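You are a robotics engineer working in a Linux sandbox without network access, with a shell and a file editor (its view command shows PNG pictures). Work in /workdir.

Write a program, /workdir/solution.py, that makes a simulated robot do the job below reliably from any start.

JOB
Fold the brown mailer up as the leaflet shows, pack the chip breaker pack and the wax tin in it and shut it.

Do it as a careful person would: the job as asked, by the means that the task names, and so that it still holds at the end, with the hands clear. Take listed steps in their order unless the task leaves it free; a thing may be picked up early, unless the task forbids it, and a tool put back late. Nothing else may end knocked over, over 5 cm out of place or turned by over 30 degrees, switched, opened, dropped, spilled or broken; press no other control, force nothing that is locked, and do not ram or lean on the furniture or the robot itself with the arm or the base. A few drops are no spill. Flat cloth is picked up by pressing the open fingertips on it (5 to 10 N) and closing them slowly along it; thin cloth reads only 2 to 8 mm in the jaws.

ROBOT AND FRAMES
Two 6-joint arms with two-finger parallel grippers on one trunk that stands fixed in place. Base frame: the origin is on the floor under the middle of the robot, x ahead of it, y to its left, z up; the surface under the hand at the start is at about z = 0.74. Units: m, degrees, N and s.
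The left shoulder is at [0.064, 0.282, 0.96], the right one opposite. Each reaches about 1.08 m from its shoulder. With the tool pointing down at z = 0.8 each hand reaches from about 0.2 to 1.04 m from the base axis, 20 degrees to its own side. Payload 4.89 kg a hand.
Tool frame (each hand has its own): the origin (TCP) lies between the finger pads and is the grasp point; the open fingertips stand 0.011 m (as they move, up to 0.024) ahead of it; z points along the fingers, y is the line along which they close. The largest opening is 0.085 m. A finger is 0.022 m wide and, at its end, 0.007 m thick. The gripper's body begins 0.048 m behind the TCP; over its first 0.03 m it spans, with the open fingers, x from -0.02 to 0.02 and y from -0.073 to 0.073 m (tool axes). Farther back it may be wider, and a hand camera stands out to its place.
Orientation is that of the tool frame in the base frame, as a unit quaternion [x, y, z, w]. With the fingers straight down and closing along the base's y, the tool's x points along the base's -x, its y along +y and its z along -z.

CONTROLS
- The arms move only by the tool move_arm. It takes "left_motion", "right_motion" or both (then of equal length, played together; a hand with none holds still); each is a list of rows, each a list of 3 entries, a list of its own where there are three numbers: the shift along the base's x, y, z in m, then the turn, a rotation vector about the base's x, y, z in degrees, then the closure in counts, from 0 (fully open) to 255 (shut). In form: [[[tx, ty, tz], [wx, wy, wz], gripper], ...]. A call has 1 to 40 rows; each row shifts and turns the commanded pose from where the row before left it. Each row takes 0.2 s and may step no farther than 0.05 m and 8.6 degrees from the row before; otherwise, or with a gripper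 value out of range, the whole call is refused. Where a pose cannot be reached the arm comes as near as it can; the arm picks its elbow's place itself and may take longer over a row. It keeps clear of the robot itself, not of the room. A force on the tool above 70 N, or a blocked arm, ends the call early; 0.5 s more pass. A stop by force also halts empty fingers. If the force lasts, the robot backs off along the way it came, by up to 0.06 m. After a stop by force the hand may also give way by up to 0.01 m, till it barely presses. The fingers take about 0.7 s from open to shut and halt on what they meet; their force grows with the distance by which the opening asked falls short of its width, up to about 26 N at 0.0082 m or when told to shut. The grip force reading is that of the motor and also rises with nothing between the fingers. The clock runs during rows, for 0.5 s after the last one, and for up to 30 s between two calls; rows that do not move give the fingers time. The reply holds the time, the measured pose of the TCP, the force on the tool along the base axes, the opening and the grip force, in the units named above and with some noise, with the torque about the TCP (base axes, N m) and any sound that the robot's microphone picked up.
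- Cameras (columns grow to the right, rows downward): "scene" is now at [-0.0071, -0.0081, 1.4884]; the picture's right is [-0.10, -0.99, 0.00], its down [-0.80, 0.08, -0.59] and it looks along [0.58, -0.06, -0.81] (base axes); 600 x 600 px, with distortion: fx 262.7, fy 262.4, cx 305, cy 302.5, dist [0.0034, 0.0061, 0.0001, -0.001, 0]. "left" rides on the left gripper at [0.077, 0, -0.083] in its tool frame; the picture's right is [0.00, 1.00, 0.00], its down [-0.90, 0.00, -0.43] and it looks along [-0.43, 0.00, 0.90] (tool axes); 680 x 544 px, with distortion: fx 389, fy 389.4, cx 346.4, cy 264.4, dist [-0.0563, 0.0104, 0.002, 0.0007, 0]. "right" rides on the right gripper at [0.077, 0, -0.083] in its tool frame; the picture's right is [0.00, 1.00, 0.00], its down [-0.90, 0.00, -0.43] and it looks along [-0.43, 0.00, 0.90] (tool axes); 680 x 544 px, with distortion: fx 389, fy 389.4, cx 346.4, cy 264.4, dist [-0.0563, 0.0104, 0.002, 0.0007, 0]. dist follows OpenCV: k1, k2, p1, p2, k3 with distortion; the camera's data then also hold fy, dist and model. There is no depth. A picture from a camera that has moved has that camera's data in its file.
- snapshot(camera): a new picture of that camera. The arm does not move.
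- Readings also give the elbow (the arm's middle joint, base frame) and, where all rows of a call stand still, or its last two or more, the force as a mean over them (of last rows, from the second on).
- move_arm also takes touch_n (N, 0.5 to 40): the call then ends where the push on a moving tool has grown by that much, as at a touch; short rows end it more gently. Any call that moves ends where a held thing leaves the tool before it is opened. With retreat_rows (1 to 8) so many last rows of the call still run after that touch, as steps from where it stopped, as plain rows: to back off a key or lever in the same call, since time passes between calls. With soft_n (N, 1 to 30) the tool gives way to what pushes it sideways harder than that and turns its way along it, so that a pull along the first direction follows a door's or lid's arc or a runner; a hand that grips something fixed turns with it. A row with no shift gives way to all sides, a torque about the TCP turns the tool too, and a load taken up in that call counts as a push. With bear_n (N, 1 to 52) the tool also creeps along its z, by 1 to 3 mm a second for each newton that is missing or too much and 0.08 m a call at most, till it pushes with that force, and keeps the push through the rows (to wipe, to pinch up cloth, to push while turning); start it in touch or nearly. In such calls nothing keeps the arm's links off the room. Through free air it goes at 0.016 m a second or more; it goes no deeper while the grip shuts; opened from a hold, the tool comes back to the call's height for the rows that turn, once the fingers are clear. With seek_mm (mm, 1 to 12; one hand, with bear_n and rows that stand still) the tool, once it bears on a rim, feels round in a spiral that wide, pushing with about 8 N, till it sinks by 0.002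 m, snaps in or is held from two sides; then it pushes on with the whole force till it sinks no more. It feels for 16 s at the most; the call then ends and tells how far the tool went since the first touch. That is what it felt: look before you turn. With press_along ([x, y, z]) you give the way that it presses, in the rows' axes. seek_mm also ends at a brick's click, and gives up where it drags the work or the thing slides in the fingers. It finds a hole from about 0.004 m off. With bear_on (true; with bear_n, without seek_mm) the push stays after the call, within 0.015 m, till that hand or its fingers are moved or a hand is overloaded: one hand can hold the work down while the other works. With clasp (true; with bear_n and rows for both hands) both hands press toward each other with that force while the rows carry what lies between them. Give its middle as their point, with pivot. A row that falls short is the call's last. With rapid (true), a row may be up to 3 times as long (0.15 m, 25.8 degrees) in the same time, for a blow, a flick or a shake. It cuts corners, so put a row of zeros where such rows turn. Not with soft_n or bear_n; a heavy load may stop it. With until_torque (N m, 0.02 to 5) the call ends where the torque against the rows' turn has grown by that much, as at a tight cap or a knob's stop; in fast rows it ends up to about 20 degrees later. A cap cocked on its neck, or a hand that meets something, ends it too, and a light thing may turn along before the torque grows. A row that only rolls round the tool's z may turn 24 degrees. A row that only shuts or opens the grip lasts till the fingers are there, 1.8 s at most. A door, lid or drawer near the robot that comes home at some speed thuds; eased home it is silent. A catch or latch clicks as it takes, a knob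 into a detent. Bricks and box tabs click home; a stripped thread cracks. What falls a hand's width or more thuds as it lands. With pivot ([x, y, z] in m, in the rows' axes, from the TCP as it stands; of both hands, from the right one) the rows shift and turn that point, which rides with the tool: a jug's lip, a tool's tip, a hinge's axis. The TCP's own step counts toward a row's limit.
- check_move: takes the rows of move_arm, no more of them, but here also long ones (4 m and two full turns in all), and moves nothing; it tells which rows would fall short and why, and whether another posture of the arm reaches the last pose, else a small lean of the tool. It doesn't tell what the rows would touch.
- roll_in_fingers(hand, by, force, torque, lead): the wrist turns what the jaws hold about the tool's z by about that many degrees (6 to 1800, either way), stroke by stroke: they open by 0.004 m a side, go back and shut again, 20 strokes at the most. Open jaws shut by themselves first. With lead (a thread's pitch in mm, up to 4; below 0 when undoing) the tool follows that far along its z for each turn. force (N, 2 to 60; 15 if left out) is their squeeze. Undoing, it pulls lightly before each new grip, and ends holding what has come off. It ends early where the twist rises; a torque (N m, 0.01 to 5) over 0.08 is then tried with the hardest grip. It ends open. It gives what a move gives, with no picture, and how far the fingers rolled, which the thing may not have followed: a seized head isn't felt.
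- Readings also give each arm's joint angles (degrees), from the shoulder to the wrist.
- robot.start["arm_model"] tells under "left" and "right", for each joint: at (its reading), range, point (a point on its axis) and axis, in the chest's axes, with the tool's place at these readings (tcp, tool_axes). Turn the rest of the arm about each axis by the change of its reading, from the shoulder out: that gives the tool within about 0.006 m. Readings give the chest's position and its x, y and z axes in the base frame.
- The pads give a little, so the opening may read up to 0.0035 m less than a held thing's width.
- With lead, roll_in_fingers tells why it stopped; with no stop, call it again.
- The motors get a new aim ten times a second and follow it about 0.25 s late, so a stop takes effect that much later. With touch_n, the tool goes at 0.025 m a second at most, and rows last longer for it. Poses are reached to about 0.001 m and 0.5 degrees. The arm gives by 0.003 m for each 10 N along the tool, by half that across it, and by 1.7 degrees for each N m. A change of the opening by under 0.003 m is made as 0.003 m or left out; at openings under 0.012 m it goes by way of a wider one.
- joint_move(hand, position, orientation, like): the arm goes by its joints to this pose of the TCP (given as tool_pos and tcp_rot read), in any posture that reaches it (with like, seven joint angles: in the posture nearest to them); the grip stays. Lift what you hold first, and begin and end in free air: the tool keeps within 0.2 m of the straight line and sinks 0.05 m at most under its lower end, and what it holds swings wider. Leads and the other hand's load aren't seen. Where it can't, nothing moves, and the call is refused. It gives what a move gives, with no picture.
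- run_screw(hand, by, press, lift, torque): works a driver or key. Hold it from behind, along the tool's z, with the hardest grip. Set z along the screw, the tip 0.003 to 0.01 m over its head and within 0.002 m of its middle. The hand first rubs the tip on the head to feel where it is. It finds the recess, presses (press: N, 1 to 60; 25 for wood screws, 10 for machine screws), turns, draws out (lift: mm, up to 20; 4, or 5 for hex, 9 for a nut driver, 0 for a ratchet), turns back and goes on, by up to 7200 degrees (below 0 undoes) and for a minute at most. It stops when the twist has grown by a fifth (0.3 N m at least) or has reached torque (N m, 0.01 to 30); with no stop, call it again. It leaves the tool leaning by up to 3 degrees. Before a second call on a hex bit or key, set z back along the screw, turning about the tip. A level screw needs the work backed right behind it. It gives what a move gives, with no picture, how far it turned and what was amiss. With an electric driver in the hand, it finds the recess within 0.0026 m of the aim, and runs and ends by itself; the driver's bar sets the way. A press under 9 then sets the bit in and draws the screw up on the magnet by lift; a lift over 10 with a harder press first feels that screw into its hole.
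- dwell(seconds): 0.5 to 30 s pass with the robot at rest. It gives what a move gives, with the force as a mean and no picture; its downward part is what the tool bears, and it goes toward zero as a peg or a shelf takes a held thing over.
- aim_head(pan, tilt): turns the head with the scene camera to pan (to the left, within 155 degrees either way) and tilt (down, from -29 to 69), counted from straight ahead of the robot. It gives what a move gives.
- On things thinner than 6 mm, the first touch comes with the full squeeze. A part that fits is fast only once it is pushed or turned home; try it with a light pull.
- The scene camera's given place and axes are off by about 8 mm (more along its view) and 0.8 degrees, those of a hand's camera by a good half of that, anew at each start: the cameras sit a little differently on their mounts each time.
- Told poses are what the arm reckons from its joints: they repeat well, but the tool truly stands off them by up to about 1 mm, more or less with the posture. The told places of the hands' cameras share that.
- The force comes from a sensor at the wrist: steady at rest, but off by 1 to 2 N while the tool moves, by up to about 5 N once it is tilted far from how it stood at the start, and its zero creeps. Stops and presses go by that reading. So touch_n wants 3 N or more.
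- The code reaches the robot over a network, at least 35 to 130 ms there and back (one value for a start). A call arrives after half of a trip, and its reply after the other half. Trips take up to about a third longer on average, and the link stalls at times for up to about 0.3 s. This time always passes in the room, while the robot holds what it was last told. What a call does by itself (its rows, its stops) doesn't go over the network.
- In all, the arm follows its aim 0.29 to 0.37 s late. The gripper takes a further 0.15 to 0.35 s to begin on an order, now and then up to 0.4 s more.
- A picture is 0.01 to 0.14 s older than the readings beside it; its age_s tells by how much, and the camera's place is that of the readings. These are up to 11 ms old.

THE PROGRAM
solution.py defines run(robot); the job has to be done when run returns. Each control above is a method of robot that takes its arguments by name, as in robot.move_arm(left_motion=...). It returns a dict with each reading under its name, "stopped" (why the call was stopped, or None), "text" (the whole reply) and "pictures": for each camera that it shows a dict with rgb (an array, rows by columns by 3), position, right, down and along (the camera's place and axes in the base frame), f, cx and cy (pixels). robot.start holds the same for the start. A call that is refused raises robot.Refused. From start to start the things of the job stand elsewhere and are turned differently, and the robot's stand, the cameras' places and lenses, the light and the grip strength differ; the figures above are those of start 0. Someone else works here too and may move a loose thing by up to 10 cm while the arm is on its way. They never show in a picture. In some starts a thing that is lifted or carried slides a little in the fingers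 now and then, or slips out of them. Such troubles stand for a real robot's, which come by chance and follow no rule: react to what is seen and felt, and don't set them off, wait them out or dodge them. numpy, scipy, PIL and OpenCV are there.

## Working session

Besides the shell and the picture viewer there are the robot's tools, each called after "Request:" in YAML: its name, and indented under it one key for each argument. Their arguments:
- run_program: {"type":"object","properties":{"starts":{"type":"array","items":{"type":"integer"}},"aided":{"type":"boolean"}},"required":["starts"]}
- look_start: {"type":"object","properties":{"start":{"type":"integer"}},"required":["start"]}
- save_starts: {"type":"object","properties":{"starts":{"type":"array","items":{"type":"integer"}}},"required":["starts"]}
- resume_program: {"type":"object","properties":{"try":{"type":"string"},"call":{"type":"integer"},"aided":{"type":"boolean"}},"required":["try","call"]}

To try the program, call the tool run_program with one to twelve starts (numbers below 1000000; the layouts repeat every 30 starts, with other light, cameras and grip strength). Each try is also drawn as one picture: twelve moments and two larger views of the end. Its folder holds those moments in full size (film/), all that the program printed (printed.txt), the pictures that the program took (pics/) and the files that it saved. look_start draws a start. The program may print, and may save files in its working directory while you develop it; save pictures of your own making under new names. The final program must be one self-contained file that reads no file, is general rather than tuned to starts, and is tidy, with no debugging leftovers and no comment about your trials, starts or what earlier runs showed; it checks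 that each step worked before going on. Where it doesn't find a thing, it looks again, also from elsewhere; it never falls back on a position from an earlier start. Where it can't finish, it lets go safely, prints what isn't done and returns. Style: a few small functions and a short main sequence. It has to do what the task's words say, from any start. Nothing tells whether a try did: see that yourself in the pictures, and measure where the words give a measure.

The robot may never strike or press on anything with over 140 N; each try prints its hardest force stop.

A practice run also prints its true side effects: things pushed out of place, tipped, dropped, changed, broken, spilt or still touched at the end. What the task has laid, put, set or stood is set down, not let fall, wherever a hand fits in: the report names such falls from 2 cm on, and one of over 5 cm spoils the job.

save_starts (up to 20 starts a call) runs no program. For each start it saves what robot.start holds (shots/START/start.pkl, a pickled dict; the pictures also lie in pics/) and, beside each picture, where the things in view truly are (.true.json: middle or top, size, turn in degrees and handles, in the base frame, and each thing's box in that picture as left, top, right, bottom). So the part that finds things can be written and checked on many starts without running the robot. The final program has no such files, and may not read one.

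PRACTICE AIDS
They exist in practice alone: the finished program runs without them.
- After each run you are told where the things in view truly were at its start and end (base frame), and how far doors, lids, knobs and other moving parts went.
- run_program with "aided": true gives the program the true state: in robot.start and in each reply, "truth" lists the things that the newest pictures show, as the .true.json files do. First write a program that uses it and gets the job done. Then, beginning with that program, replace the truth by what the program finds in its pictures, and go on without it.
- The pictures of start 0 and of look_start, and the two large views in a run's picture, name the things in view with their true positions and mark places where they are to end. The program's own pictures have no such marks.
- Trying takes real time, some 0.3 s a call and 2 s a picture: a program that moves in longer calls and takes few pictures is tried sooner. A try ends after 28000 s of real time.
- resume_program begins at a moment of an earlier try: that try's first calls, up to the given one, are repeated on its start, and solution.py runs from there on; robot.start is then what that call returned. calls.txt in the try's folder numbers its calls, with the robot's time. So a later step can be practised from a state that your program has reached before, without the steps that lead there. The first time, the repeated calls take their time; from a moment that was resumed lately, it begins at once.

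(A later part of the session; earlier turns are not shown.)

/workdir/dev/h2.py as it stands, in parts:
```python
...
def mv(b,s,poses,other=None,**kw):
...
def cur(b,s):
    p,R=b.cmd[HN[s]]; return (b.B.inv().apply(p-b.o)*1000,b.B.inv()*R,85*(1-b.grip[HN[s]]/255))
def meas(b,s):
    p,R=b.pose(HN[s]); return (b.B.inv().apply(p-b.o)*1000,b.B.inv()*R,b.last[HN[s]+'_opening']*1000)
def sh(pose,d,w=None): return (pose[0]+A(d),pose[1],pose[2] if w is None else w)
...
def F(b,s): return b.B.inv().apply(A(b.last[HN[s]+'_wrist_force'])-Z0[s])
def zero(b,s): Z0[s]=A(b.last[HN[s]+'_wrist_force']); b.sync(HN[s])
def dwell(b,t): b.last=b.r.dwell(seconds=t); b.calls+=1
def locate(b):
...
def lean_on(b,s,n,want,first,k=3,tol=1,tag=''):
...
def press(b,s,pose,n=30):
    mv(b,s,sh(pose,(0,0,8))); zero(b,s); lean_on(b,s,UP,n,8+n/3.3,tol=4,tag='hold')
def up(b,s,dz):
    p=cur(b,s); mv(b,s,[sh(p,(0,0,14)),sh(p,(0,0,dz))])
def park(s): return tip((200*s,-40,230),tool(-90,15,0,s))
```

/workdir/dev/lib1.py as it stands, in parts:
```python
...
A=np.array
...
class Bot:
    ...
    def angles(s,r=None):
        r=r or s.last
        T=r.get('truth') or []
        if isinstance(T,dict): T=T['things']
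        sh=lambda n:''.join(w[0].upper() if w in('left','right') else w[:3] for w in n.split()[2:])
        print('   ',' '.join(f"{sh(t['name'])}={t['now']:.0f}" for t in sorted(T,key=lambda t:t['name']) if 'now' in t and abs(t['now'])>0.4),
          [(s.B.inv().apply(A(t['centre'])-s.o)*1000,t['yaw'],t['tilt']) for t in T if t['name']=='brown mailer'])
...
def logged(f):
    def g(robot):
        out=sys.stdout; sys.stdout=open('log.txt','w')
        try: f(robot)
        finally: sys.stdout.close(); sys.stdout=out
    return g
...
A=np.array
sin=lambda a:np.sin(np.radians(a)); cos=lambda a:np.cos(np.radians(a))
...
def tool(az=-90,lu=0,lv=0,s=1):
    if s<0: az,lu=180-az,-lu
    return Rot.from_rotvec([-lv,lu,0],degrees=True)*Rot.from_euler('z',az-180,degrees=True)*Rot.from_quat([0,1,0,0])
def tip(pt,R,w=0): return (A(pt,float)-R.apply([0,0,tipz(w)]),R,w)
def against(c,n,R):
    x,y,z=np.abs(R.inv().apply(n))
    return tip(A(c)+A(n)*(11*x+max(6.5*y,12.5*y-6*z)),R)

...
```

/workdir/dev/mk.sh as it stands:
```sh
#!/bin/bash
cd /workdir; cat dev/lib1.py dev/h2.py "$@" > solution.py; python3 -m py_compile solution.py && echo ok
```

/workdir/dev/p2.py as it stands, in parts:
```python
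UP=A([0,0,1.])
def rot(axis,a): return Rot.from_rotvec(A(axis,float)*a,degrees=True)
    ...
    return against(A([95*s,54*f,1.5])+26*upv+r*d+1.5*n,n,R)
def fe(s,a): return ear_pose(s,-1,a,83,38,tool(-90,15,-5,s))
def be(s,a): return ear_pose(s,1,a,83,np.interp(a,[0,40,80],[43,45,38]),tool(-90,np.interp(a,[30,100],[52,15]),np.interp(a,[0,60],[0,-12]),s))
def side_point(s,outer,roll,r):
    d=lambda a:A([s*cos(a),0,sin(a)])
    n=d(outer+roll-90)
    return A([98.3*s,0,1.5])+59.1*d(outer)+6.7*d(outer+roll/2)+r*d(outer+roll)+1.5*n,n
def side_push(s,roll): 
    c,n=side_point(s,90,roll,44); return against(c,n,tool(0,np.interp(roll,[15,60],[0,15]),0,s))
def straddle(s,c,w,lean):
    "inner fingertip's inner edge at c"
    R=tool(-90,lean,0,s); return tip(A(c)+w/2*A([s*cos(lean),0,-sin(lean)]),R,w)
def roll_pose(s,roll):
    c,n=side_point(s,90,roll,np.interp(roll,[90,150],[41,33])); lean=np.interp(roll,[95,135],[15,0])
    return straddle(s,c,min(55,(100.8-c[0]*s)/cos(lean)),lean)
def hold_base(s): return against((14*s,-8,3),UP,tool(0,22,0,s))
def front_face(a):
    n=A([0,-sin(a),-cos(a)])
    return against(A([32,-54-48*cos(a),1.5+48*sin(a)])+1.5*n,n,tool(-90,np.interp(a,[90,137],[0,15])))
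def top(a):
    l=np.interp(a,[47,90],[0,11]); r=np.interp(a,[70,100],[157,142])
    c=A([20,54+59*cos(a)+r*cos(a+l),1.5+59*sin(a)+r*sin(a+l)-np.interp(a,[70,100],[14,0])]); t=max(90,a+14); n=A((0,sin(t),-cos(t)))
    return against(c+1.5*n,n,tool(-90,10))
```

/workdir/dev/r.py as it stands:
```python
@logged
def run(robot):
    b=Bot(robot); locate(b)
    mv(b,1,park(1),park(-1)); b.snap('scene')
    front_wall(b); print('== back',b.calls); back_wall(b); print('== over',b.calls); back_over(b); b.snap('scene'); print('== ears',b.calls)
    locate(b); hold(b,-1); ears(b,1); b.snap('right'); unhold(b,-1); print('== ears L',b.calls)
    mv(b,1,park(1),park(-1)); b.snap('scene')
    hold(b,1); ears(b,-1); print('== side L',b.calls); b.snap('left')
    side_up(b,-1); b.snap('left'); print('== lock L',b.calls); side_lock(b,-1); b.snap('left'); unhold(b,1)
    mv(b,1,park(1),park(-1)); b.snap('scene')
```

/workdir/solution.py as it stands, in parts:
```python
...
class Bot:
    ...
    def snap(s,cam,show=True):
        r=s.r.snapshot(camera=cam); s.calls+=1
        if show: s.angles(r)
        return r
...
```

```bash
cd /workdir
cat > dev/s2.py <<'E'
class Stop(Exception): pass
def ang(b,name):
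    for t in b.last['truth']:
        if t['name']=='brown mailer '+name: return t['now']
def need(b,name,lo):
    a=ang(b,name)
    if a is not None and a<lo: raise Stop(f'{name} {a}')
def seat(b,s,pt,n,R,N):
    n=A(n,float); e=tip(A((*pt,0))+11*n,R)
    mv(b,s,[sh(e,8*n+25*UP),sh(e,8*n+4*UP)]); zero(b,s)
    lean_on(b,s,UP,4,5.5,tag='table')
    mv(b,s,sh(cur(b,s),UP*(F(b,s)[2]/3.3+0.3)))
    lean_on(b,s,n,N,8+N/4,k=2.5,tol=0.7,tag='seat')
    return cur(b,s),meas(b,s)[0]-e[0]
def pry(b,s,pt,n,m,R,rad,N,over,sp,top):
    m=A(m,float); p,d=seat(b,s,pt,n,R,N)
    def at(a):
        r=rad-over-sp*min(a/15,1); return sh(p,m*(r*cos(a)-rad+over)+UP*r*sin(a))
    mv(b,s,[at(a) for a in np.linspace(0,top,16)[1:]],tag='pry')
    f=F(b,s)@(m*cos(top)+UP*sin(top)); print('   radial',round(f,1))
    if f<1.5: raise Stop('pry')
    dwell(b,2)
    mv(b,s,[sh(at(top*.8),m*3),sh(at(top*.55),m*12),sh(p,m*12+UP*top*rad/250),sh(p,m*12+3*UP)],step=0.008,tag='back')
    return d
def front_wall(b):
    locate(b)
    H=against((15,25,3),UP,tool(-90,-30,15)); R=tool(-90)
    mv(b,-1,sh(H,(0,0,60)),tip((32,-131,60),R)); press(b,-1,H)
    d=pry(b,1,(32,-112.5),(0,-1,0),(0,-1,0),R,58.5,13,4,0,42)
    edge=lambda a:tip((32,-54-11+d[1]-58.5*cos(a)-1.5*sin(a)+1,max(2,58.5*sin(a)-10)),R)
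    mv(b,1,[edge(a) for a in range(10,91,4)],tag='lift'); need(b,'front wall',80)
    mv(b,1,[sh(front_face(a),(0,d[1]/2,0)) for a in range(97,139,4)],tag='over'); dwell(b,8)
    mv(b,1,[front_face(a) for a in (120,100)]+[tip((32,-95,50),R),tip((60,-95,110),R)],step=0.01,tag='off')
    up(b,-1,20)
def back_wall(b):
    locate(b)
    H=against((35,0,3),UP,tool(-90,-35,-10)); n=A([.34,.94,0]); R=tool(-110)
    mv(b,-1,sh(H,(0,0,20)),[tip((110,0,110),R),tip((108,223,50),R)]); press(b,-1,H)
    d=pry(b,1,(102,205.5),n,(0,1,0),R,151.5,7,1.5,1.5,40)
    edge=lambda a:tip(A((102,54+d[1]+149.5*cos(a),max(2,149.5*sin(a)-15)))+11*n,rot((0,1,0),np.interp(a,[25,60],[0,30]))*R)
    mv(b,1,[edge(a) for a in range(6,91,3)],tag='lift'); need(b,'back wall',60); dwell(b,3); p=cur(b,1)
    mv(b,1,[sh(p,(5,50,-10)),sh(p,(20,90,-5)),sh(p,(50,110,60))],step=0.01,tag='off')
    up(b,-1,130)
def back_over(b):
    locate(b)
    H=against((-150,-15,3),UP,tool(-90,-42,0))
    mv(b,-1,[sh(H,(0,0,130)),sh(H,(0,0,20))],[sh(top(36),(60,0,60)),sh(top(36),(0,5,40))])
    press(b,-1,H,25)
    mv(b,1,[top(a) for a in range(36,92,3)],tag='90'); need(b,'back wall',70)
    mv(b,1,[top(a) for a in range(92,138,3)],tag='over'); dwell(b,8); b.angles()
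    mv(b,1,[top(a) for a in range(130,65,-10)]+[sh(top(70),(0,0,50)),park(1)],tag='off'); need(b,'back wall',70)
    up(b,-1,130)
def hold(b,s):
    H=hold_base(s); mv(b,s,[sh(H,(40*s,0,120)),sh(H,(5*s,0,60))],sh(park(-s),(0,0,-70))); press(b,s,H)
def unhold(b,s):
    H=hold_base(s); mv(b,s,[sh(cur(b,s),(0,0,14)),sh(H,(5*s,0,60)),sh(H,(40*s,0,120))])
SN={1:'right',-1:'left'}
def ears(b,s):
    locate(b)
    mv(b,s,[sh(be(s,-15),(70*s,0,60)),sh(be(s,-15),(40*s,0,0)),be(s,-15)])
    mv(b,s,[be(s,a) for a in range(-8,161,8)],tag='be'); dwell(b,8)
    mv(b,s,[be(s,a) for a in range(150,70,-15)]+[sh(be(s,75),(15*s,-10,0)),sh(be(s,75),(15*s,-30,55))],tag='off'); need(b,SN[s]+' back ear',70)
    mv(b,s,[sh(fe(s,-15),(0,0,55)),fe(s,-15)])
    mv(b,s,[fe(s,a) for a in range(-8,161,8)],tag='fe'); dwell(b,8)
    mv(b,s,[fe(s,a) for a in range(150,70,-15)]+[sh(fe(s,75),(15*s,0,0)),sh(fe(s,75),(15*s,0,70))],tag='off'); need(b,SN[s]+' front ear',70)
def side_up(b,s):
    locate(b); n=A([s,0,0]); R=tool(0,0,0,s)
    mv(b,s,tip((235*s,0,70),R))
    d=pry(b,s,(220.5*s,0),n,n,R,61,9,2,1,55)
    def edge(o,r):
        c=side_point(s,o,r,56.4)[0]; return tip((c[0]+11*s+d[0],0,max(2,c[2]-12)),R)
    mv(b,s,[edge(0,r) for r in (10,20,28)]+[edge(o,np.interp(o,[0,25],[28,45])) for o in range(3,46,3)],tag='lift')
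    mv(b,s,[against(*side_point(s,o,45,44),tool(0,np.interp(o,[45,90],[0,12]),0,s)) for o in range(50,91,5)],tag='up'); need(b,SN[s]+' outer wall',70)
    mv(b,s,[side_push(s,r) for r in range(51,106,6)],tag='roll'); dwell(b,3)
    mv(b,s,[side_push(s,r) for r in (85,65,45)]+[sh(side_push(s,45),(50*s,0,5)),sh(side_push(s,45),(100*s,0,5))],step=0.015,tag='off')
def side_lock(b,s):
    mv(b,s,straddle(s,(175*s,0,100),50,15))
    mv(b,s,[straddle(s,(150*s,0,90),50,15),straddle(s,(110*s,0,96),50,15),straddle(s,(80*s,0,95),50,15)],step=0.008,tag='sweep')
    for rs in ((60,70,80,90),(100,110,120,130),(135,140,145,150),(155,160,165,170),(175,180,180,180)):
        mv(b,s,[roll_pose(s,r) for r in rs],step=0.004,tag=f'roll{rs[-1]}')
    p=cur(b,s); mv(b,s,[sh(p,(0,0,0),0)]*5,tag='squeeze')
    mv(b,s,[sh(p,(0,0,0),30)]*5+[sh(p,(0,0,60),30)],tag='open')
def guarded(f):
    def g(robot):
        b=Bot(robot)
        try: f(b)
        except Stop as e: print('STOP',e)
    return logged(g)
E
sed -i 's/^@logged/@guarded/; s/^def run(robot):/def run(b):/; s/    b=Bot(robot); locate(b)/    locate(b)/' dev/r.py; dev/mk.sh dev/p2.py dev/s2.py dev/r.py
```

```text
ok
```

Request:
run_program:
  starts: [1]
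  aided: true

```text
start 1: the program ran to its end; ended at 63 s after 33 calls; force stops 0; side effects: mailer is still touched; picture: runs/018_start1/film.png
truly, at the start (base frame, m): brown mailer middle [0.402, -0.019, 0.741], turned -88.0 degrees; chip breaker pack middle [0.592, 0.2, 0.748], turned -13.0 degrees; brown mailer inside top [0.406, -0.019, 0.743], turned -88.0 degrees; wax tin middle [0.635, -0.208, 0.748], turned 15.0 degrees; brown mailer left lid wing middle [0.564, 0.096, 0.741], turned to 0.0 degrees (shut 90.0, open 0.0); brown mailer left back ear middle [0.48, 0.103, 0.741], turned to 0.0 degrees (shut 90.0, open 0.0); brown mailer left wall top middle [0.396, 0.142, 0.741], turned to 0.0 degrees (shut 90.0, open 0.0); brown mailer left inner wall middle [0.395, 0.174, 0.741], turned to 0.0 degrees (shut 90.0, open 0.0); brown mailer left outer wall middle [0.397, 0.109, 0.741], turned to -0.0 degrees (shut 90.0, open 0.0); brown mailer lid middle [0.567, -0.013, 0.741], turned to -0.0 degrees (shut 90.0, open 0.0); brown mailer back wall middle [0.486, -0.016, 0.741], turned to -0.0 degrees (shut 90.0, open 0.0); mailer leaflet middle [0.806, -0.058, 0.873], turned -89.0 degrees; brown mailer tuck flap middle [0.645, -0.01, 0.741], turned to -0.0 degrees (shut 90.0, open 0.0); brown mailer right lid wing middle [0.572, -0.121, 0.741], turned to 0.0 degrees (shut 90.0, open 0.0); ball of twine middle [0.855, -0.36, 0.775], turned -90.0 degrees; brown mailer left front ear middle [0.315, 0.097, 0.741], turned to -0.0 degrees (shut 90.0, open 0.0)
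truly, at the end (base frame, m): brown mailer middle [0.405, -0.019, 0.741], turned -88.0 degrees; chip breaker pack middle [0.592, 0.2, 0.748], turned -13.0 degrees; brown mailer inside top [0.409, -0.019, 0.743], turned -88.0 degrees; wax tin middle [0.635, -0.208, 0.748], turned 15.0 degrees; brown mailer front wall middle [0.345, -0.022, 0.77], turned to 78.2 degrees (shut 90.0, open 0.0); brown mailer back wall middle [0.488, -0.016, 0.742], turned to 0.8 degrees (shut 90.0, open 0.0); brown mailer right outer wall middle [0.41, -0.147, 0.742], turned to 0.1 degrees (shut 90.0, open 0.0); brown mailer right lid wing middle [0.575, -0.121, 0.747], turned to 0.1 degrees (shut 90.0, open 0.0); brown mailer right front ear middle [0.35, -0.14, 0.769], turned to 0.0 degrees (shut 90.0, open 0.0); brown mailer right back ear middle [0.492, -0.134, 0.742], turned to 0.1 degrees (shut 90.0, open 0.0); brown mailer right wall top middle [0.412, -0.18, 0.742], turned to -0.0 degrees (shut 90.0, open 0.0); brown mailer left front ear middle [0.34, 0.097, 0.769], turned to 0.0 degrees (shut 90.0, open 0.0); brown mailer left outer wall middle [0.4, 0.109, 0.742], turned to 0.0 degrees (shut 90.0, open 0.0); brown mailer lid middle [0.57, -0.012, 0.747], turned to 4.8 degrees (shut 90.0, open 0.0); brown mailer tuck flap middle [0.648, -0.009, 0.755], turned to -0.0 degrees (shut 90.0, open 0.0); brown mailer left back ear middle [0.482, 0.103, 0.742], turned to 0.0 degrees (shut 90.0, open 0.0)
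truly, parts that move: brown mailer left lid wing turns from 90 (shut) to 0 (open) degrees: 0 at the start, 0 to 0 on the way, 0 at the end; brown mailer left back ear turns from 90 (shut) to 0 (open) degrees: 0 at the start, 0 to 0 on the way, 0 at the end; brown mailer left wall top turns from 90 (shut) to 0 (open) degrees: 0 at the start, 0 to 0 on the way, 0 at the end; brown mailer left inner wall turns from 90 (shut) to 0 (open) degrees: 0 at the start, 0 to 0 on the way, 0 at the end; brown mailer left outer wall turns from 90 (shut) to 0 (open) degrees: -0 at the start, -0 to -0 on the way, 0 at the end; brown mailer lid turns from 90 (shut) to 0 (open) degrees: -0 at the start, -0 to 4.8 on the way, 4.8 at the end; brown mailer back wall turns from 90 (shut) to 0 (open) degrees: -0 at the start, -0 to 0.8 on the way, 0.8 at the end; brown mailer tuck flap turns from 90 (shut) to 0 (open) degrees: -0 at the start, -0 to -0 on the way, -0 at the end
```

```bash
cd /workdir; cat $(ls -d runs/* | tail -1)/log.txt
```

```text
frame [401.9 -19.1] -87.8 3
     [(array([-0.1,  0.1,  1. ]), -88.0, 0)]
frame [401.7 -19. ] -88.0 4
   lean hold 2 21.9 [-4.  -8.2 29.4] [15.  24.2  5.7]
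   lean table 2 6.0 [ 1.8 -0.2  4.8] [  31.3 -131.4   -0.1]
   lean seat 5 16.0 [  2.9 -14.1   6. ] [  32.3 -120.3    0.1]
#16 pry r at [  32.8 -107.    36.3] err [ 1.1 -4.7  0.2] F [  2.  -15.7   5.1] op 0.0  
    frowal=38 [(array([0.1, 4.3, 1. ]), -88.0, 0)]
   radial 14.9
#18 back r at [  31.8 -128.1    2.7] err [ 0.1 -0.1  0. ] F [-0.  -0.1  0.6] op 0.0  
    frowal=18 [(array([0.1, 4.3, 1. ]), -88.0, 0)]
#19 lift r at [ 32.8 -62.5  48.4] err [ 1.  -0.5 -0.1] F [-0.4 -3.8  1.6] op 0.0  
    frowal=89 [(array([0.1, 4.3, 1. ]), -88.0, 0)]
#20 over r at [ 32.4 -25.2  41.7] err [ 0.6 -1.  -0.1] F [-0.6 -3.5  0.7] op 0.0  
    frowal=133 [(array([0.1, 4.3, 1. ]), -88.0, 0)]
#22 off r at [ 60.8 -95.5 110. ] err [ 1.  -0.6 -0. ] F [-0.  -0.3 -0.1] op 0.0  
    frowal=78 [(array([0.1, 4.3, 1. ]), -88.0, 0)]
== back 23
frame [405. -19.] -87.8 5
   lean hold 2 22.1 [-2.1 -2.3 27.9] [35.1  0.5  5.3]
   lean table 2 6.5 [1.1 0.3 3.7] [108.5 222.7  -0.1]
   lean seat 1 9.8 [3.1 9.2 1. ] [106.8 216.2  -0.2]
#33 pry r at [105.7 176.9  94.6] err [ 0.3 -0.6 -0. ] F [-0.1 -0.2 -0.4] op 0.0  
    bacwal=1 frowal=78 lid=5 [(array([0., 0., 1.]), -88.0, 0)]
   radial -0.4
STOP pry
```

```bash
cd /workdir; sed -i 's/d=pry(b,1,(102,205.5),n,(0,1,0),R,151.5,7,1.5,1.5,40)/d=pry(b,1,(102,205.5),n,(0,1,0),R,92.5,10,2,0,30)/' dev/s2.py
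sed -i 's/edge=lambda a:tip(A((102,54+d\[1\]+149.5\*cos(a),max(2,149.5\*sin(a)-15)))/edge=lambda a:tip(A((102,54+d[1]+148.5*cos(a),max(2,148.5*sin(a)-15)))/; s/for a in range(6,91,3)\],tag=.lift.); need(b,.back wall/for a in range(3,94,3)],tag="lift"); need(b,'"'"'back wall/' dev/s2.py
cat > dev/r.py <<'E'
@guarded
def run(b):
    b.calls=23
    back_wall(b); print('== over',b.calls); back_over(b); b.snap('scene'); print('== ears',b.calls)
    locate(b); hold(b,-1); ears(b,1); b.snap('right'); unhold(b,-1); print('== ears L',b.calls)
    mv(b,1,park(1),park(-1)); b.snap('scene')
    hold(b,1); ears(b,-1); print('== side L',b.calls); b.snap('left')
    side_up(b,-1); b.snap('left'); print('== lock L',b.calls); side_lock(b,-1); b.snap('left'); unhold(b,1)
    mv(b,1,park(1),park(-1)); b.snap('scene')
E
dev/mk.sh dev/p2.py dev/s2.py dev/r.py; sed -n 20,25p runs/018_start1/calls.txt | cut -c1-150; grep -n "edge=lambda a:tip(A((102" -A1 solution.py
```

```text
ok
20 34.0 s move_arm
21 42.6 s dwell
22 46.3 s move_arm
23 47.4 s move_arm
24 50.1 s move_arm
25 51.0 s move_arm
248:    edge=lambda a:tip(A((102,54+d[1]+148.5*cos(a),max(2,148.5*sin(a)-15)))+11*n,rot((0,1,0),np.interp(a,[25,60],[0,30]))*R)
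249-    mv(b,1,[edge(a) for a in range(3,94,3)],tag="lift"); need(b,'back wall',60); dwell(b,3); p=cur(b,1)
```

Request:
resume_program:
  try: "runs/018_start1"
  call: 23
  aided: true

```text
start 1: the program ran to its end; ended at 77 s after 15 calls; force stops 0; side effects: mailer is still touched; picture: runs/019_start1/film.png
truly, at the start (base frame, m): brown mailer middle [0.402, -0.019, 0.741], turned -88.0 degrees; chip breaker pack middle [0.592, 0.2, 0.748], turned -13.0 degrees; brown mailer inside top [0.406, -0.019, 0.743], turned -88.0 degrees; wax tin middle [0.635, -0.208, 0.748], turned 15.0 degrees; brown mailer left lid wing middle [0.564, 0.096, 0.741], turned to 0.0 degrees (shut 90.0, open 0.0); brown mailer left back ear middle [0.48, 0.103, 0.741], turned to 0.0 degrees (shut 90.0, open 0.0); brown mailer left wall top middle [0.396, 0.142, 0.741], turned to 0.0 degrees (shut 90.0, open 0.0); brown mailer left inner wall middle [0.395, 0.174, 0.741], turned to 0.0 degrees (shut 90.0, open 0.0); brown mailer left outer wall middle [0.397, 0.109, 0.741], turned to -0.0 degrees (shut 90.0, open 0.0); brown mailer lid middle [0.567, -0.013, 0.741], turned to -0.0 degrees (shut 90.0, open 0.0); brown mailer back wall middle [0.486, -0.016, 0.741], turned to -0.0 degrees (shut 90.0, open 0.0); mailer leaflet middle [0.806, -0.058, 0.873], turned -89.0 degrees; brown mailer tuck flap middle [0.645, -0.01, 0.741], turned to -0.0 degrees (shut 90.0, open 0.0); brown mailer right lid wing middle [0.572, -0.121, 0.741], turned to 0.0 degrees (shut 90.0, open 0.0); ball of twine middle [0.855, -0.36, 0.775], turned -90.0 degrees; brown mailer left front ear middle [0.315, 0.097, 0.741], turned to -0.0 degrees (shut 90.0, open 0.0)
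truly, at the end (base frame, m): brown mailer middle [0.404, -0.019, 0.741], turned -88.0 degrees; chip breaker pack middle [0.592, 0.2, 0.748], turned -13.0 degrees; brown mailer inside top [0.408, -0.019, 0.743], turned -88.0 degrees; wax tin middle [0.635, -0.208, 0.748], turned 15.0 degrees; brown mailer front wall middle [0.344, -0.022, 0.77], turned to 78.2 degrees (shut 90.0, open 0.0); brown mailer back wall middle [0.488, -0.016, 0.744], turned to 3.9 degrees (shut 90.0, open 0.0); brown mailer right outer wall middle [0.409, -0.147, 0.742], turned to 0.1 degrees (shut 90.0, open 0.0); brown mailer right front ear middle [0.349, -0.14, 0.769], turned to 0.0 degrees (shut 90.0, open 0.0); brown mailer right back ear middle [0.491, -0.135, 0.743], turned to 0.0 degrees (shut 90.0, open 0.0); brown mailer right wall top middle [0.411, -0.18, 0.742], turned to -0.0 degrees (shut 90.0, open 0.0); brown mailer left front ear middle [0.34, 0.097, 0.769], turned to 0.0 degrees (shut 90.0, open 0.0); brown mailer left outer wall middle [0.4, 0.109, 0.742], turned to 0.0 degrees (shut 90.0, open 0.0); brown mailer left back ear middle [0.482, 0.102, 0.743], turned to 0.0 degrees (shut 90.0, open 0.0); brown mailer lid middle [0.567, -0.013, 0.763], turned to 15.4 degrees (shut 90.0, open 0.0); brown mailer right lid wing middle [0.571, -0.122, 0.763], turned to 0.2 degrees (shut 90.0, open 0.0); brown mailer right inner wall middle [0.412, -0.212, 0.742], turned to -0.0 degrees (shut 90.0, open 0.0)
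truly, parts that move: brown mailer left lid wing turns from 90 (shut) to 0 (open) degrees: 0 at the start, 0 to 0 on the way, 0 at the end; brown mailer left back ear turns from 90 (shut) to 0 (open) degrees: 0 at the start, 0 to 0 on the way, 0 at the end; brown mailer left wall top turns from 90 (shut) to 0 (open) degrees: 0 at the start, 0 to 0 on the way, 0 at the end; brown mailer left inner wall turns from 90 (shut) to 0 (open) degrees: 0 at the start, 0 to 0 on the way, 0 at the end; brown mailer left outer wall turns from 90 (shut) to 0 (open) degrees: -0 at the start, -0 to -0 on the way, 0 at the end; brown mailer lid turns from 90 (shut) to 0 (open) degrees: -0 at the start, -0 to 16.9 on the way, 15.4 at the end; brown mailer back wall turns from 90 (shut) to 0 (open) degrees: -0 at the start, -0 to 7.9 on the way, 3.9 at the end; brown mailer tuck flap turns from 90 (shut) to 0 (open) degrees: -0 at the start, -0 to -0 on the way, 0 at the end
```

```bash
cd /workdir; cat $(ls -d runs/* | tail -1)/log.txt
```

```text
frame [405. -19.] -87.8 5
   lean hold 2 22.1 [-2.  -2.8 27.7] [35.2 -0.4  5.3]
   lean table 2 6.6 [ 1.  -0.   4.1] [108.4 223.5  -0.4]
   lean seat 3 11.5 [ 3.8 11.8 -0.2] [105.7 216.6   0.3]
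#35 pry r at [105.9 206.9  48.1] err [1.5 6.3 3. ] F [ 4.3 16.   3.8] op 0.0  
    bacwal=8 frowal=78 lid=16 Rlidwin=8 [(array([0., 0., 1.]), -88.0, 0)]
   radial 16.0
#37 back r at [104.4 224.3   2.7] err [ 0.1  0.1 -0.1] F [ 0.3 -0.2 -0.2] op 0.0  
    frowal=78 lid=2 Rlidwin=1 [(array([0., 0., 1.]), -88.0, 0)]
#38 lift r at [105.4  56.8 133.4] err [-0.3 -0.2  0.1] F [-0.1  0.8 -0.2] op 0.0  
    bacwal=4 frowal=78 lid=15 [(array([-0., -1.,  1.]), -88.0, 0)]
STOP back wall 3.9
```

```bash
cd /workdir; sed -i 's/R,92.5,10,2,0,30)/R,92.5,10,1.5,0,44)/' dev/s2.py; dev/mk.sh dev/p2.py dev/s2.py dev/r.py
```

```text
ok
```

Request:
resume_program:
  try: "runs/018_start1"
  call: 23
  aided: true

```text
start 1: the program ran to its end; ended at 98 s after 23 calls; force stops 0; side effects: mailer flap is still touched; mailer left side is still touched; mailer left roll is still touched; picture: runs/020_start1/film.png
truly, at the start (base frame, m): brown mailer middle [0.402, -0.019, 0.741], turned -88.0 degrees; chip breaker pack middle [0.592, 0.2, 0.748], turned -13.0 degrees; brown mailer inside top [0.406, -0.019, 0.743], turned -88.0 degrees; wax tin middle [0.635, -0.208, 0.748], turned 15.0 degrees; brown mailer left lid wing middle [0.564, 0.096, 0.741], turned to 0.0 degrees (shut 90.0, open 0.0); brown mailer left back ear middle [0.48, 0.103, 0.741], turned to 0.0 degrees (shut 90.0, open 0.0); brown mailer left wall top middle [0.396, 0.142, 0.741], turned to 0.0 degrees (shut 90.0, open 0.0); brown mailer left inner wall middle [0.395, 0.174, 0.741], turned to 0.0 degrees (shut 90.0, open 0.0); brown mailer left outer wall middle [0.397, 0.109, 0.741], turned to -0.0 degrees (shut 90.0, open 0.0); brown mailer lid middle [0.567, -0.013, 0.741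], turned to -0.0 degrees (shut 90.0, open 0.0); brown mailer back wall middle [0.486, -0.016, 0.741], turned to -0.0 degrees (shut 90.0, open 0.0); mailer leaflet middle [0.806, -0.058, 0.873], turned -89.0 degrees; brown mailer tuck flap middle [0.645, -0.01, 0.741], turned to -0.0 degrees (shut 90.0, open 0.0); brown mailer right lid wing middle [0.572, -0.121, 0.741], turned to 0.0 degrees (shut 90.0, open 0.0); ball of twine middle [0.855, -0.36, 0.775], turned -90.0 degrees; brown mailer left front ear middle [0.315, 0.097, 0.741], turned to -0.0 degrees (shut 90.0, open 0.0)
truly, at the end (base frame, m): brown mailer middle [0.405, -0.019, 0.742], turned -88.0 degrees; chip breaker pack middle [0.592, 0.2, 0.748], turned -13.0 degrees; brown mailer inside top [0.409, -0.019, 0.743], turned -88.0 degrees; wax tin middle [0.635, -0.208, 0.748], turned 15.0 degrees; brown mailer left wall top middle [0.398, 0.141, 0.741], turned to -0.0 degrees (shut 90.0, open 0.0); brown mailer left inner wall middle [0.397, 0.174, 0.741], turned to 0.2 degrees (shut 90.0, open 0.0); brown mailer left outer wall middle [0.4, 0.109, 0.741], turned to -0.1 degrees (shut 90.0, open 0.0); brown mailer tuck flap middle [0.45, -0.017, 0.916], turned to 2.4 degrees (shut 90.0, open 0.0); brown mailer left front ear middle [0.34, 0.097, 0.769], turned to 0.0 degrees (shut 90.0, open 0.0); brown mailer left back ear middle [0.469, 0.102, 0.765], turned to 0.0 degrees (shut 90.0, open 0.0); brown mailer left lid wing middle [0.47, 0.092, 0.842], turned to -0.0 degrees (shut 90.0, open 0.0); brown mailer lid middle [0.474, -0.017, 0.842], turned to 48.9 degrees (shut 90.0, open 0.0); brown mailer right lid wing middle [0.478, -0.125, 0.842], turned to 1.1 degrees (shut 90.0, open 0.0); brown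 mailer front wall middle [0.345, -0.022, 0.77], turned to 78.2 degrees (shut 90.0, open 0.0); brown mailer back wall middle [0.474, -0.016, 0.767], turned to 58.3 degrees (shut 90.0, open 0.0); brown mailer right back ear middle [0.478, -0.135, 0.765], turned to 0.0 degrees (shut 90.0, open 0.0)
truly, parts that move: brown mailer left lid wing turns from 90 (shut) to 0 (open) degrees: 0 at the start, 0 to 0 on the way, -0 at the end; brown mailer left back ear turns from 90 (shut) to 0 (open) degrees: 0 at the start, 0 to 0 on the way, 0 at the end; brown mailer left wall top turns from 90 (shut) to 0 (open) degrees: 0 at the start, 0 to 0.1 on the way, -0 at the end; brown mailer left inner wall turns from 90 (shut) to 0 (open) degrees: 0 at the start, 0 to 0.2 on the way, 0.2 at the end; brown mailer left outer wall turns from 90 (shut) to 0 (open) degrees: -0 at the start, -0.1 to -0 on the way, -0.1 at the end; brown mailer lid turns from 90 (shut) to 0 (open) degrees: -0 at the start, -0 to 53.8 on the way, 48.9 at the end; brown mailer back wall turns from 90 (shut) to 0 (open) degrees: -0 at the start, -0 to 60.7 on the way, 58.3 at the end; brown mailer tuck flap turns from 90 (shut) to 0 (open) degrees: -0 at the start, -0 to 2.4 on the way, 2.4 at the end
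```

```bash
cd /workdir; cat $(ls -d runs/* | tail -1)/log.txt
```

```text
frame [405. -19.] -87.8 5
   lean hold 3 23.7 [-1.9 -2.9 30.5] [35.1 -0.6  5.3]
   lean table 1 5.5 [ 0.3 -3.   4.6] [109.  223.2  -0.1]
   lean seat 3 12.0 [ 3.5 11.1 -0.5] [105.4 216.7   1.1]
#35 pry r at [105.5 190.2  65.9] err [0.4 3.7 2. ] F [4.  8.5 3.8] op 0.0  
    bacwal=0 frowal=78 lid=42 Rlidwin=12 [(array([0., 0., 1.]), -88.0, 0)]
   radial 8.8
#37 back r at [104.5 224.5   2.8] err [-0.5  0.7 -0.9] F [ 0.3 -0.2  0.1] op 0.0  
    frowal=78 lid=18 Rlidwin=1 [(array([0., 0., 1.]), -88.0, 0)]
#38 lift r at [104.9  58.4 132.3] err [-0.8  1.2 -1.1] F [0.8 3.2 0. ] op 0.0  
    bacwal=60 frowal=78 lid=54 Rlidwin=7 [(array([0., 0., 1.]), -88.0, 0)]
#40 off r at [154.6 167.8 192.7] err [-1.1  0.6 -0.7] F [-0.3  0.7 -0.8] op 0.0  
    bacwal=27 frowal=78 lid=26 Rlidwin=1 [(array([0., 0., 1.]), -88.0, 0)]
== over 41
frame [405. -19.] -87.8 5
   lean hold 2 16.9 [ 0.1 -2.9 24.1] [-150.   -14.9    5.4]
#46 90 r at [ 19.1  39.  202.7] err [-0.8  1.  -0.5] F [0.2 0.8 1.1] op 0.0  
    bacwal=58 frowal=78 lid=49 Rlidwin=1 tucfla=2 [(array([0., 0., 2.]), -88.0, 0)]
STOP back wall 58.4
```

```bash
cd /workdir
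python3 - <<'E'
s=open('dev/s2.py').read()
i=s.index("def back_wall"); j=s.index("def back_over")
s=s[:i]+'''def back_crease(b):
    locate(b)
    H=against((25,88,3),UP,tool(-90,-30,10)); R=tool(-90)
    mv(b,-1,sh(H,(0,0,60)),tip((32,-131,60),R)); press(b,-1,H)
    pry(b,1,(32,-112.5),(0,-1,0),(0,-1,0),R,166.5,9,2,0.5,40)
    up(b,-1,50)
def back_wall(b):
    locate(b)
    H=against((35,0,3),UP,tool(-90,-35,-10)); n=A([.34,.94,0]); R=tool(-110)
    def edge(a):
        Ra=rot((0,1,0),np.interp(a,[25,60],[0,30]))*rot((-.94,.34,0),np.interp(a,[30,70],[12,0]))*R
        return tip(A((102,54+152*cos(a),152*sin(a)+1))+Ra.apply([-11,0,min(20,152*sin(a)-4)]),Ra)
    mv(b,-1,sh(H,(0,0,20)),[tip((130,0,130),R),sh(edge(6),(10,15,110))]); press(b,-1,H); locate(b)
    mv(b,1,[sh(edge(6),(4,12,60)),sh(edge(6),(4,12,0))])
    mv(b,1,[edge(a) for a in range(6,46,3)],tag="lift")
    mv(b,1,[edge(a) for a in range(48,94,3)],tag="lift"); need(b,'back wall',60); dwell(b,3); p=cur(b,1)
    mv(b,1,[sh(p,(5,50,-10)),sh(p,(20,90,-5)),sh(p,(50,110,60))],step=0.01,tag='off')
    up(b,-1,130)
'''+s[j:]
s=s.replace("d=pry(b,s,(220.5*s,0),n,n,R,61,9,2,1,55)","d=pry(b,s,(220.5*s,0),n,n,R,122,6,1.2,2.2,42)").replace("sp*min(a/15,1)","sp*min(a/24,1)")
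s=s.replace("mv(b,s,[edge(0,r) for r in (10,20,28)]+[edge(o,np.interp(o,[0,25],[28,45])) for o in range(3,46,3)],tag='lift')","mv(b,s,[edge(o,np.interp(o,[0,20,45,60],[5,18,28,35])) for o in range(0,61,3)],tag='lift')")
s=s.replace("mv(b,s,[against(*side_point(s,o,45,44),tool(0,np.interp(o,[45,90],[0,12]),0,s)) for o in range(50,91,5)],tag='up')","mv(b,s,[against(*side_point(s,o,35,44),tool(0,np.interp(o,[60,90],[0,12]),0,s)) for o in range(65,91,5)],tag='up')").replace("for r in range(51,106,6)","for r in range(39,106,6)")
s=s.replace("    dwell(b,2)\n","    dwell(b,3)\n")
open('dev/s2.py','w').write(s)
E
cat > dev/r.py <<'E'
@guarded
def run(b):
    locate(b); mv(b,1,park(1),park(-1)); b.snap('scene')
    back_crease(b); print('== front',b.calls); front_wall(b); print('== back',b.calls)
    back_wall(b); print('== over',b.calls); back_over(b); b.snap('scene'); print('== ears',b.calls)
    locate(b); hold(b,-1); ears(b,1); b.snap('right'); unhold(b,-1); print('== ears L',b.calls)
    mv(b,1,park(1),park(-1)); b.snap('scene')
    hold(b,1); ears(b,-1); print('== side L',b.calls); b.snap('left')
    side_up(b,-1); b.snap('left'); print('== lock L',b.calls); side_lock(b,-1); b.snap('left'); unhold(b,1)
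    mv(b,1,park(1),park(-1)); b.snap('scene')
E
dev/mk.sh dev/p2.py dev/s2.py dev/r.py
```

```text
ok
```

Request:
run_program:
  starts: [1]
  aided: true

```text
start 1: the program ran to its end; ended at 219 s after 84 calls; force stops 2, the hardest at 72 N; side effects: none; picture: runs/021_start1/film.png
truly, at the start (base frame, m): brown mailer middle [0.402, -0.019, 0.741], turned -88.0 degrees; chip breaker pack middle [0.592, 0.2, 0.748], turned -13.0 degrees; brown mailer inside top [0.406, -0.019, 0.743], turned -88.0 degrees; wax tin middle [0.635, -0.208, 0.748], turned 15.0 degrees; brown mailer left lid wing middle [0.564, 0.096, 0.741], turned to 0.0 degrees (shut 90.0, open 0.0); brown mailer left back ear middle [0.48, 0.103, 0.741], turned to 0.0 degrees (shut 90.0, open 0.0); brown mailer left wall top middle [0.396, 0.142, 0.741], turned to 0.0 degrees (shut 90.0, open 0.0); brown mailer left inner wall middle [0.395, 0.174, 0.741], turned to 0.0 degrees (shut 90.0, open 0.0); brown mailer left outer wall middle [0.397, 0.109, 0.741], turned to -0.0 degrees (shut 90.0, open 0.0); brown mailer lid middle [0.567, -0.013, 0.741], turned to -0.0 degrees (shut 90.0, open 0.0); brown mailer back wall middle [0.486, -0.016, 0.741], turned to -0.0 degrees (shut 90.0, open 0.0); mailer leaflet middle [0.806, -0.058, 0.873], turned -89.0 degrees; brown mailer tuck flap middle [0.645, -0.01, 0.741], turned to -0.0 degrees (shut 90.0, open 0.0); brown mailer right lid wing middle [0.572, -0.121, 0.741], turned to 0.0 degrees (shut 90.0, open 0.0); ball of twine middle [0.855, -0.36, 0.775], turned -90.0 degrees; brown mailer left front ear middle [0.315, 0.097, 0.741], turned to -0.0 degrees (shut 90.0, open 0.0)
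truly, at the end (base frame, m): brown mailer middle [0.434, -0.087, 0.741], turned -102.0 degrees; chip breaker pack middle [0.592, 0.2, 0.748], turned -13.0 degrees; brown mailer inside top [0.438, -0.088, 0.743], turned -102.0 degrees; wax tin middle [0.635, -0.208, 0.748], turned 15.0 degrees; brown mailer front wall middle [0.373, -0.074, 0.769], turned to 72.6 degrees (shut 90.0, open 0.0); brown mailer left front ear middle [0.398, 0.042, 0.768], turned to 0.7 degrees (shut 90.0, open 0.0); brown mailer left back ear middle [0.494, -0.002, 0.776], turned to 88.7 degrees (shut 90.0, open 0.0); brown mailer left outer wall middle [0.461, 0.038, 0.742], turned to 0.3 degrees (shut 90.0, open 0.0); brown mailer back wall middle [0.496, -0.1, 0.769], turned to 70.5 degrees (shut 90.0, open 0.0); brown mailer right front ear middle [0.375, -0.171, 0.775], turned to 89.6 degrees (shut 90.0, open 0.0); brown mailer left wall top middle [0.467, 0.071, 0.742], turned to -0.0 degrees (shut 90.0, open 0.0); brown mailer right back ear middle [0.454, -0.189, 0.776], turned to 88.7 degrees (shut 90.0, open 0.0); brown mailer lid middle [0.523, -0.106, 0.847], turned to 0.5 degrees (shut 90.0, open 0.0); brown mailer left inner wall middle [0.474, 0.102, 0.742], turned to 0.2 degrees (shut 90.0, open 0.0); brown mailer left lid wing middle [0.546, 0.0, 0.847], turned to 0.2 degrees (shut 90.0, open 0.0); brown mailer right outer wall middle [0.407, -0.212, 0.742], turned to 0.1 degrees (shut 90.0, open 0.0)
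truly, parts that move: brown mailer left lid wing turns from 90 (shut) to 0 (open) degrees: 0 at the start, 0 to 0.2 on the way, 0.2 at the end; brown mailer left back ear turns from 90 (shut) to 0 (open) degrees: 0 at the start, -2.2 to 150.7 on the way, 88.7 at the end; brown mailer left wall top turns from 90 (shut) to 0 (open) degrees: 0 at the start, -0.1 to 0.1 on the way, -0 at the end; brown mailer left inner wall turns from 90 (shut) to 0 (open) degrees: 0 at the start, 0 to 0.2 on the way, 0.2 at the end; brown mailer left outer wall turns from 90 (shut) to 0 (open) degrees: -0 at the start, -0.1 to 1.7 on the way, 0.3 at the end; brown mailer lid turns from 90 (shut) to 0 (open) degrees: -0 at the start, -0 to 11.7 on the way, 0.5 at the end; brown mailer back wall turns from 90 (shut) to 0 (open) degrees: -0 at the start, -0 to 136.1 on the way, 70.5 at the end; brown mailer tuck flap turns from 90 (shut) to 0 (open) degrees: -0 at the start, -0 to 2.6 on the way, 1.4 at the end
```

```bash
cd /workdir; cat $(ls -d runs/* | tail -1)/log.txt
```

```text
frame [401.9 -19.1] -87.8 3
     [(array([-0.1,  0.1,  1. ]), -88.0, 0)]
frame [401.7 -19. ] -88.0 4
   lean hold 2 22.1 [-3.8 -7.7 26.9] [25.3 87.4  4.9]
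   lean table 2 6.3 [1.4 0.8 4.6] [  31.5 -131.2   -0.1]
   lean seat 3 12.6 [ 1.1 -9.1  0.8] [  31.5 -121.5    0. ]
#14 pry r at [ 31.6 -83.1 106.8] err [ 0.  -2.8  1.6] F [-0.  -9.7  5. ] op 0.0  
    bacwal=36 frowal=8 Loutwal=1 lid=0 Routwal=2 [(array([ 0.5, 13.3, 34. ]), -88.0, 37)]
   radial 9.8
#16 back r at [  32.1 -131.2    2.3] err [ 0.4 -0.2 -0.5] F [-0.3 -0.5  0.1] op 0.0  
    bacwal=13 frowal=1 Loutwal=1 lid=0 Routwal=2 [(array([ 0.1,  4.3, 14. ]), -88.0, 13)]
== front 17
frame [405.6 -19. ] -87.9 5
   lean hold 2 22.1 [-3.3 -8.1 29.4] [14.5 25.   5.6]
   lean table 2 6.0 [ 1.5 -0.4  6.1] [  32.1 -131.2   -0.2]
   lean seat 2 12.9 [  3.  -13.4   3.1] [  32.5 -122.1    0.1]
#28 pry r at [  33.5 -107.8   36.7] err [ 1.3 -2.7  0.6] F [  2.4 -12.9   4.1] op 0.0  
    bacwal=13 frowal=39 Loutwal=1 Routwal=0 [(array([0.1, 3.4, 1. ]), -87.0, 0)]
   radial 12.0
#30 back r at [  32.6 -129.2    3.5] err [0.5 1.5 0.9] F [ 0.2 -0.4  0. ] op 0.0  
    bacwal=13 frowal=18 Loutwal=1 Routwal=0 [(array([0.1, 3.4, 1. ]), -88.0, 0)]
#31 lift r at [ 32.4 -63.5  49.1] err [0.6 0.3 0.6] F [-0.3 -4.2  1.7] op 0.0  
    bacwal=13 frowal=89 Loutwal=1 Routwal=0 [(array([0.1, 3.4, 1. ]), -87.0, 0)]
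#32 over r at [ 32.9 -24.5  42.3] err [0.9 0.6 0.6] F [-0.2 -3.2  1.5] op 0.0  
    bacwal=13 frowal=134 [(array([0.1, 3.4, 1. ]), -87.0, 0)]
#34 off r at [ 60.5 -94.5 110.8] err [0.6 0.5 0.8] F [ 0.1 -0.  -0.5] op 0.0  
    bacwal=13 frowal=79 [(array([1.1, 3.4, 1. ]), -87.0, 0)]
== back 35
frame [408.8 -19. ] -87.7 5
   lean hold 3 23.7 [-1.1 -3.  30.1] [34.8  0.   5.2]
frame [407.  -19.2] -87.7 5
#42 lift r at [ 98.7 169.6  88.5] err [0.4 0.3 1.1] F [-0.3  2.4 -1. ] op 0.0  
    bacwal=40 frowal=79 lid=9 Rlidwin=4 [(array([-0.2,  0. ,  1. ]), -88.0, 0)]
#43 lift r at [ 95.3  56.6 134.9] err [0.2 0.3 1.2] F [0.8 2.3 0.5] op 0.0  
    bacwal=90 frowal=79 lid=8 Rlidwin=4 [(array([-0.2,  0. ,  1. ]), -88.0, 0)]
#45 off r at [144.9 166.8 194. ] err [-0.2  0.5  0.3] F [ 0.2  0.3 -0.6] op 0.0  
    bacwal=44 frowal=79 lid=1 Rlidwin=1 [(array([-0.2,  0. ,  1. ]), -88.0, 0)]
== over 46
frame [407.1 -18.9] -87.8 4
   lean hold 2 17.9 [ 0.6 -3.1 24.6] [-149.9  -14.1    5.4]
#51 90 r at [ 20.2  38.7 203.5] err [0.3 0.6 0.3] F [ 0.1  0.9 -0.7] op 0.0  
    bacwal=93 frowal=79 lid=7 Rlidwin=1 tucfla=1 [(array([ 0.1, -0.1,  2. ]), -88.0, 0)]
#52 over r at [  20.8 -105.1  124.4] err [0.8 0.7 0.5] F [-0.1  1.   0.7] op 0.0  
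    bacwal=136 frowal=79 Lbacear=-1 lid=12 Rlidwin=1 tucfla=3 [(array([ 0.1, -0.1,  2. ]), -88.0, 0)]
    bacwal=136 frowal=79 Lbacear=-2 lid=11 Rlidwin=1 tucfla=3 [(array([ 0.1, -0.1,  2. ]), -88.0, 0)]
#54 off r at [200.1 -40.2 230.6] err [ 0.2 -0.1  0.6] F [ 0.1  0.2 -0.3] op 0.0  
    bacwal=78 frowal=78 Lbacear=-1 lid=1 Rlidwin=1 tucfla=2 [(array([ 0.1, -0.1,  2. ]), -88.0, 0)]
    bacwal=78 frowal=78 Lbacear=-1 lid=1 Rlidwin=1 tucfla=2 [(array([ 0.1, -0.1,  2. ]), -88.0, 0)]
== ears 56
frame [406.9 -19.1] -87.8 4
   lean hold 2 20.4 [-2.7 -5.1 28.6] [-13.4  -7.1   6.2]
frame [407. -19.] -87.8 5
#62 be r at [64.4 32.1 31.3] err [0.7 0.  0.9] F [ 0.6 -0.5  0.5] op 0.0  
    bacwal=72 frowal=78 Lbacear=-1 lid=1 Rbacear=150 Rlidwin=1 [(array([-0., -0.,  1.]), -88.0, 0)]
#64 off r at [133.6  -5.3  87.7] err [0.6 1.4 1.2] F [ 0.1  0.7 -0.3] op 0.0  
    bacwal=72 frowal=78 Lbacear=-1 lid=1 Rbacear=89 Rlidwin=1 [(array([-0., -0.,  1.]), -88.0, 0)]
#66 fe r at [ 64.4 -29.6  31.3] err [0.1 0.7 0.7] F [0.9 0.6 0.3] op 0.0  
    bacwal=72 frowal=74 Lbacear=-1 lid=1 Rbacear=89 Rfroear=152 Rlidwin=1 [(array([-0., -0.,  1.]), -88.0, 0)]
#68 off r at [134.2 -24.1 101.6] err [0.4 0.3 0.3] F [ 0.7 -0.2 -0.5] op 0.0  
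    bacwal=72 frowal=73 Lbacear=-1 lid=1 Rbacear=89 Rfroear=90 Rlidwin=1 [(array([0., 1., 1.]), -88.0, 0)]
    bacwal=72 frowal=73 Lbacear=-1 lid=1 Rbacear=89 Rfroear=90 Rlidwin=1 [(array([0., 1., 1.]), -88.0, 0)]
== ears L 70
    Lbacear=-1 Rbacear=89 Rfroear=90 Rlidwin=1 tucfla=1 [(array([-0., -0.,  1.]), -88.0, 0)]
   lean hold 2 19.7 [ 1.7 -6.4 31.1] [16.5 -7.6  6.4]
frame [407.4 -19.2] -87.5 5
#78 be l at [-63.4  31.7  31.6] err [ 0.4 -0.4  1.2] F [-0.9 -1.4 -0.5] op 0.0  
    bacwal=72 frowal=73 Lbacear=151 lid=1 Rbacear=89 Rfroear=90 [(array([-0.2,  0.6,  1. ]), -88.0, 0)]
#80 off l at [-132.5   -6.1   87. ] err [0.6 0.5 0.6] F [-0.1 -1.3  0.2] op 0.0  
    bacwal=71 frowal=73 Lbacear=89 lid=1 Rbacear=89 Rfroear=90 [(array([-0.2,  0.6,  1. ]), -88.0, 0)]
#81  l at [-126.2  -78.8   50. ] err [ 1.7  1.9 25.6] F [-0.7 -2.4  4.5] op 0.0 t=0.07 stopped in row 4 (left hand): the force on the tool passed i ['stops so far: 1, the hardest at 70 N']
#82 fe l at [-127.8  -71.4   48.5] err [-64.1 -41.9  17.6] F [-0.6 -2.8  7.7] op 0.0 t=-0.36 stopped in row 3 (left hand): the force on the tool passed i ['stops so far: 2, the hardest at 72 N']
    bacwal=71 frowal=79 Lbacear=89 Loutwal=2 lid=1 Rbacear=89 Rfroear=90 [(array([3. , 3.5, 4. ]), -88.0, 1)]
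#84 off l at [-129.3  -25.6  124.6] err [ 3.9 -1.8 23. ] F [ 0.3 -1.2  0. ] op 0.0  ['stops so far: 2, the hardest at 72 N']
  SHORT left 23.361056841225572 84
    bacwal=70 frowal=73 Lbacear=89 Lfroear=1 lid=0 Rbacear=89 Rfroear=90 [(array([68.9, 23.6,  1. ]), -102.0, 0)]
STOP left front ear 0.7
```

```bash
cd /workdir
sed -i 's/ear_pose(s,-1,a,83,38/ear_pose(s,-1,a,75,38/; s/ear_pose(s,1,a,83,/ear_pose(s,1,a,75,/' dev/p2.py
sed -i 's/mv(b,s,\[sh(fe(s,-15),(0,0,55)),fe(s,-15)\])/mv(b,s,[sh(fe(s,-15),(0,-18,55)),sh(fe(s,-15),(0,-12,0))])/' dev/s2.py
cat > dev/r.py <<'E'
@guarded
def run(b):
    b.calls=80; locate(b); s=-1
    b.cmd['right']=(b.cmd['right'][0]-[0,0,0.009],b.cmd['right'][1])
    mv(b,s,[sh(fe(s,-15),(0,-18,55)),sh(fe(s,-15),(0,-12,0))])
    mv(b,s,[fe(s,a) for a in range(-8,161,8)],tag='fe'); dwell(b,8)
    mv(b,s,[fe(s,a) for a in range(150,70,-15)]+[sh(fe(s,75),(15*s,0,0)),sh(fe(s,75),(15*s,0,70))],tag='off'); need(b,SN[s]+' front ear',70)
    print('== side L',b.calls); b.snap('left')
    side_up(b,-1); b.snap('left'); print('== lock L',b.calls); side_lock(b,-1); b.snap('left'); unhold(b,1)
    mv(b,1,park(1),park(-1)); b.snap('scene')
E
dev/mk.sh dev/p2.py dev/s2.py dev/r.py
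```

```text
ok
```

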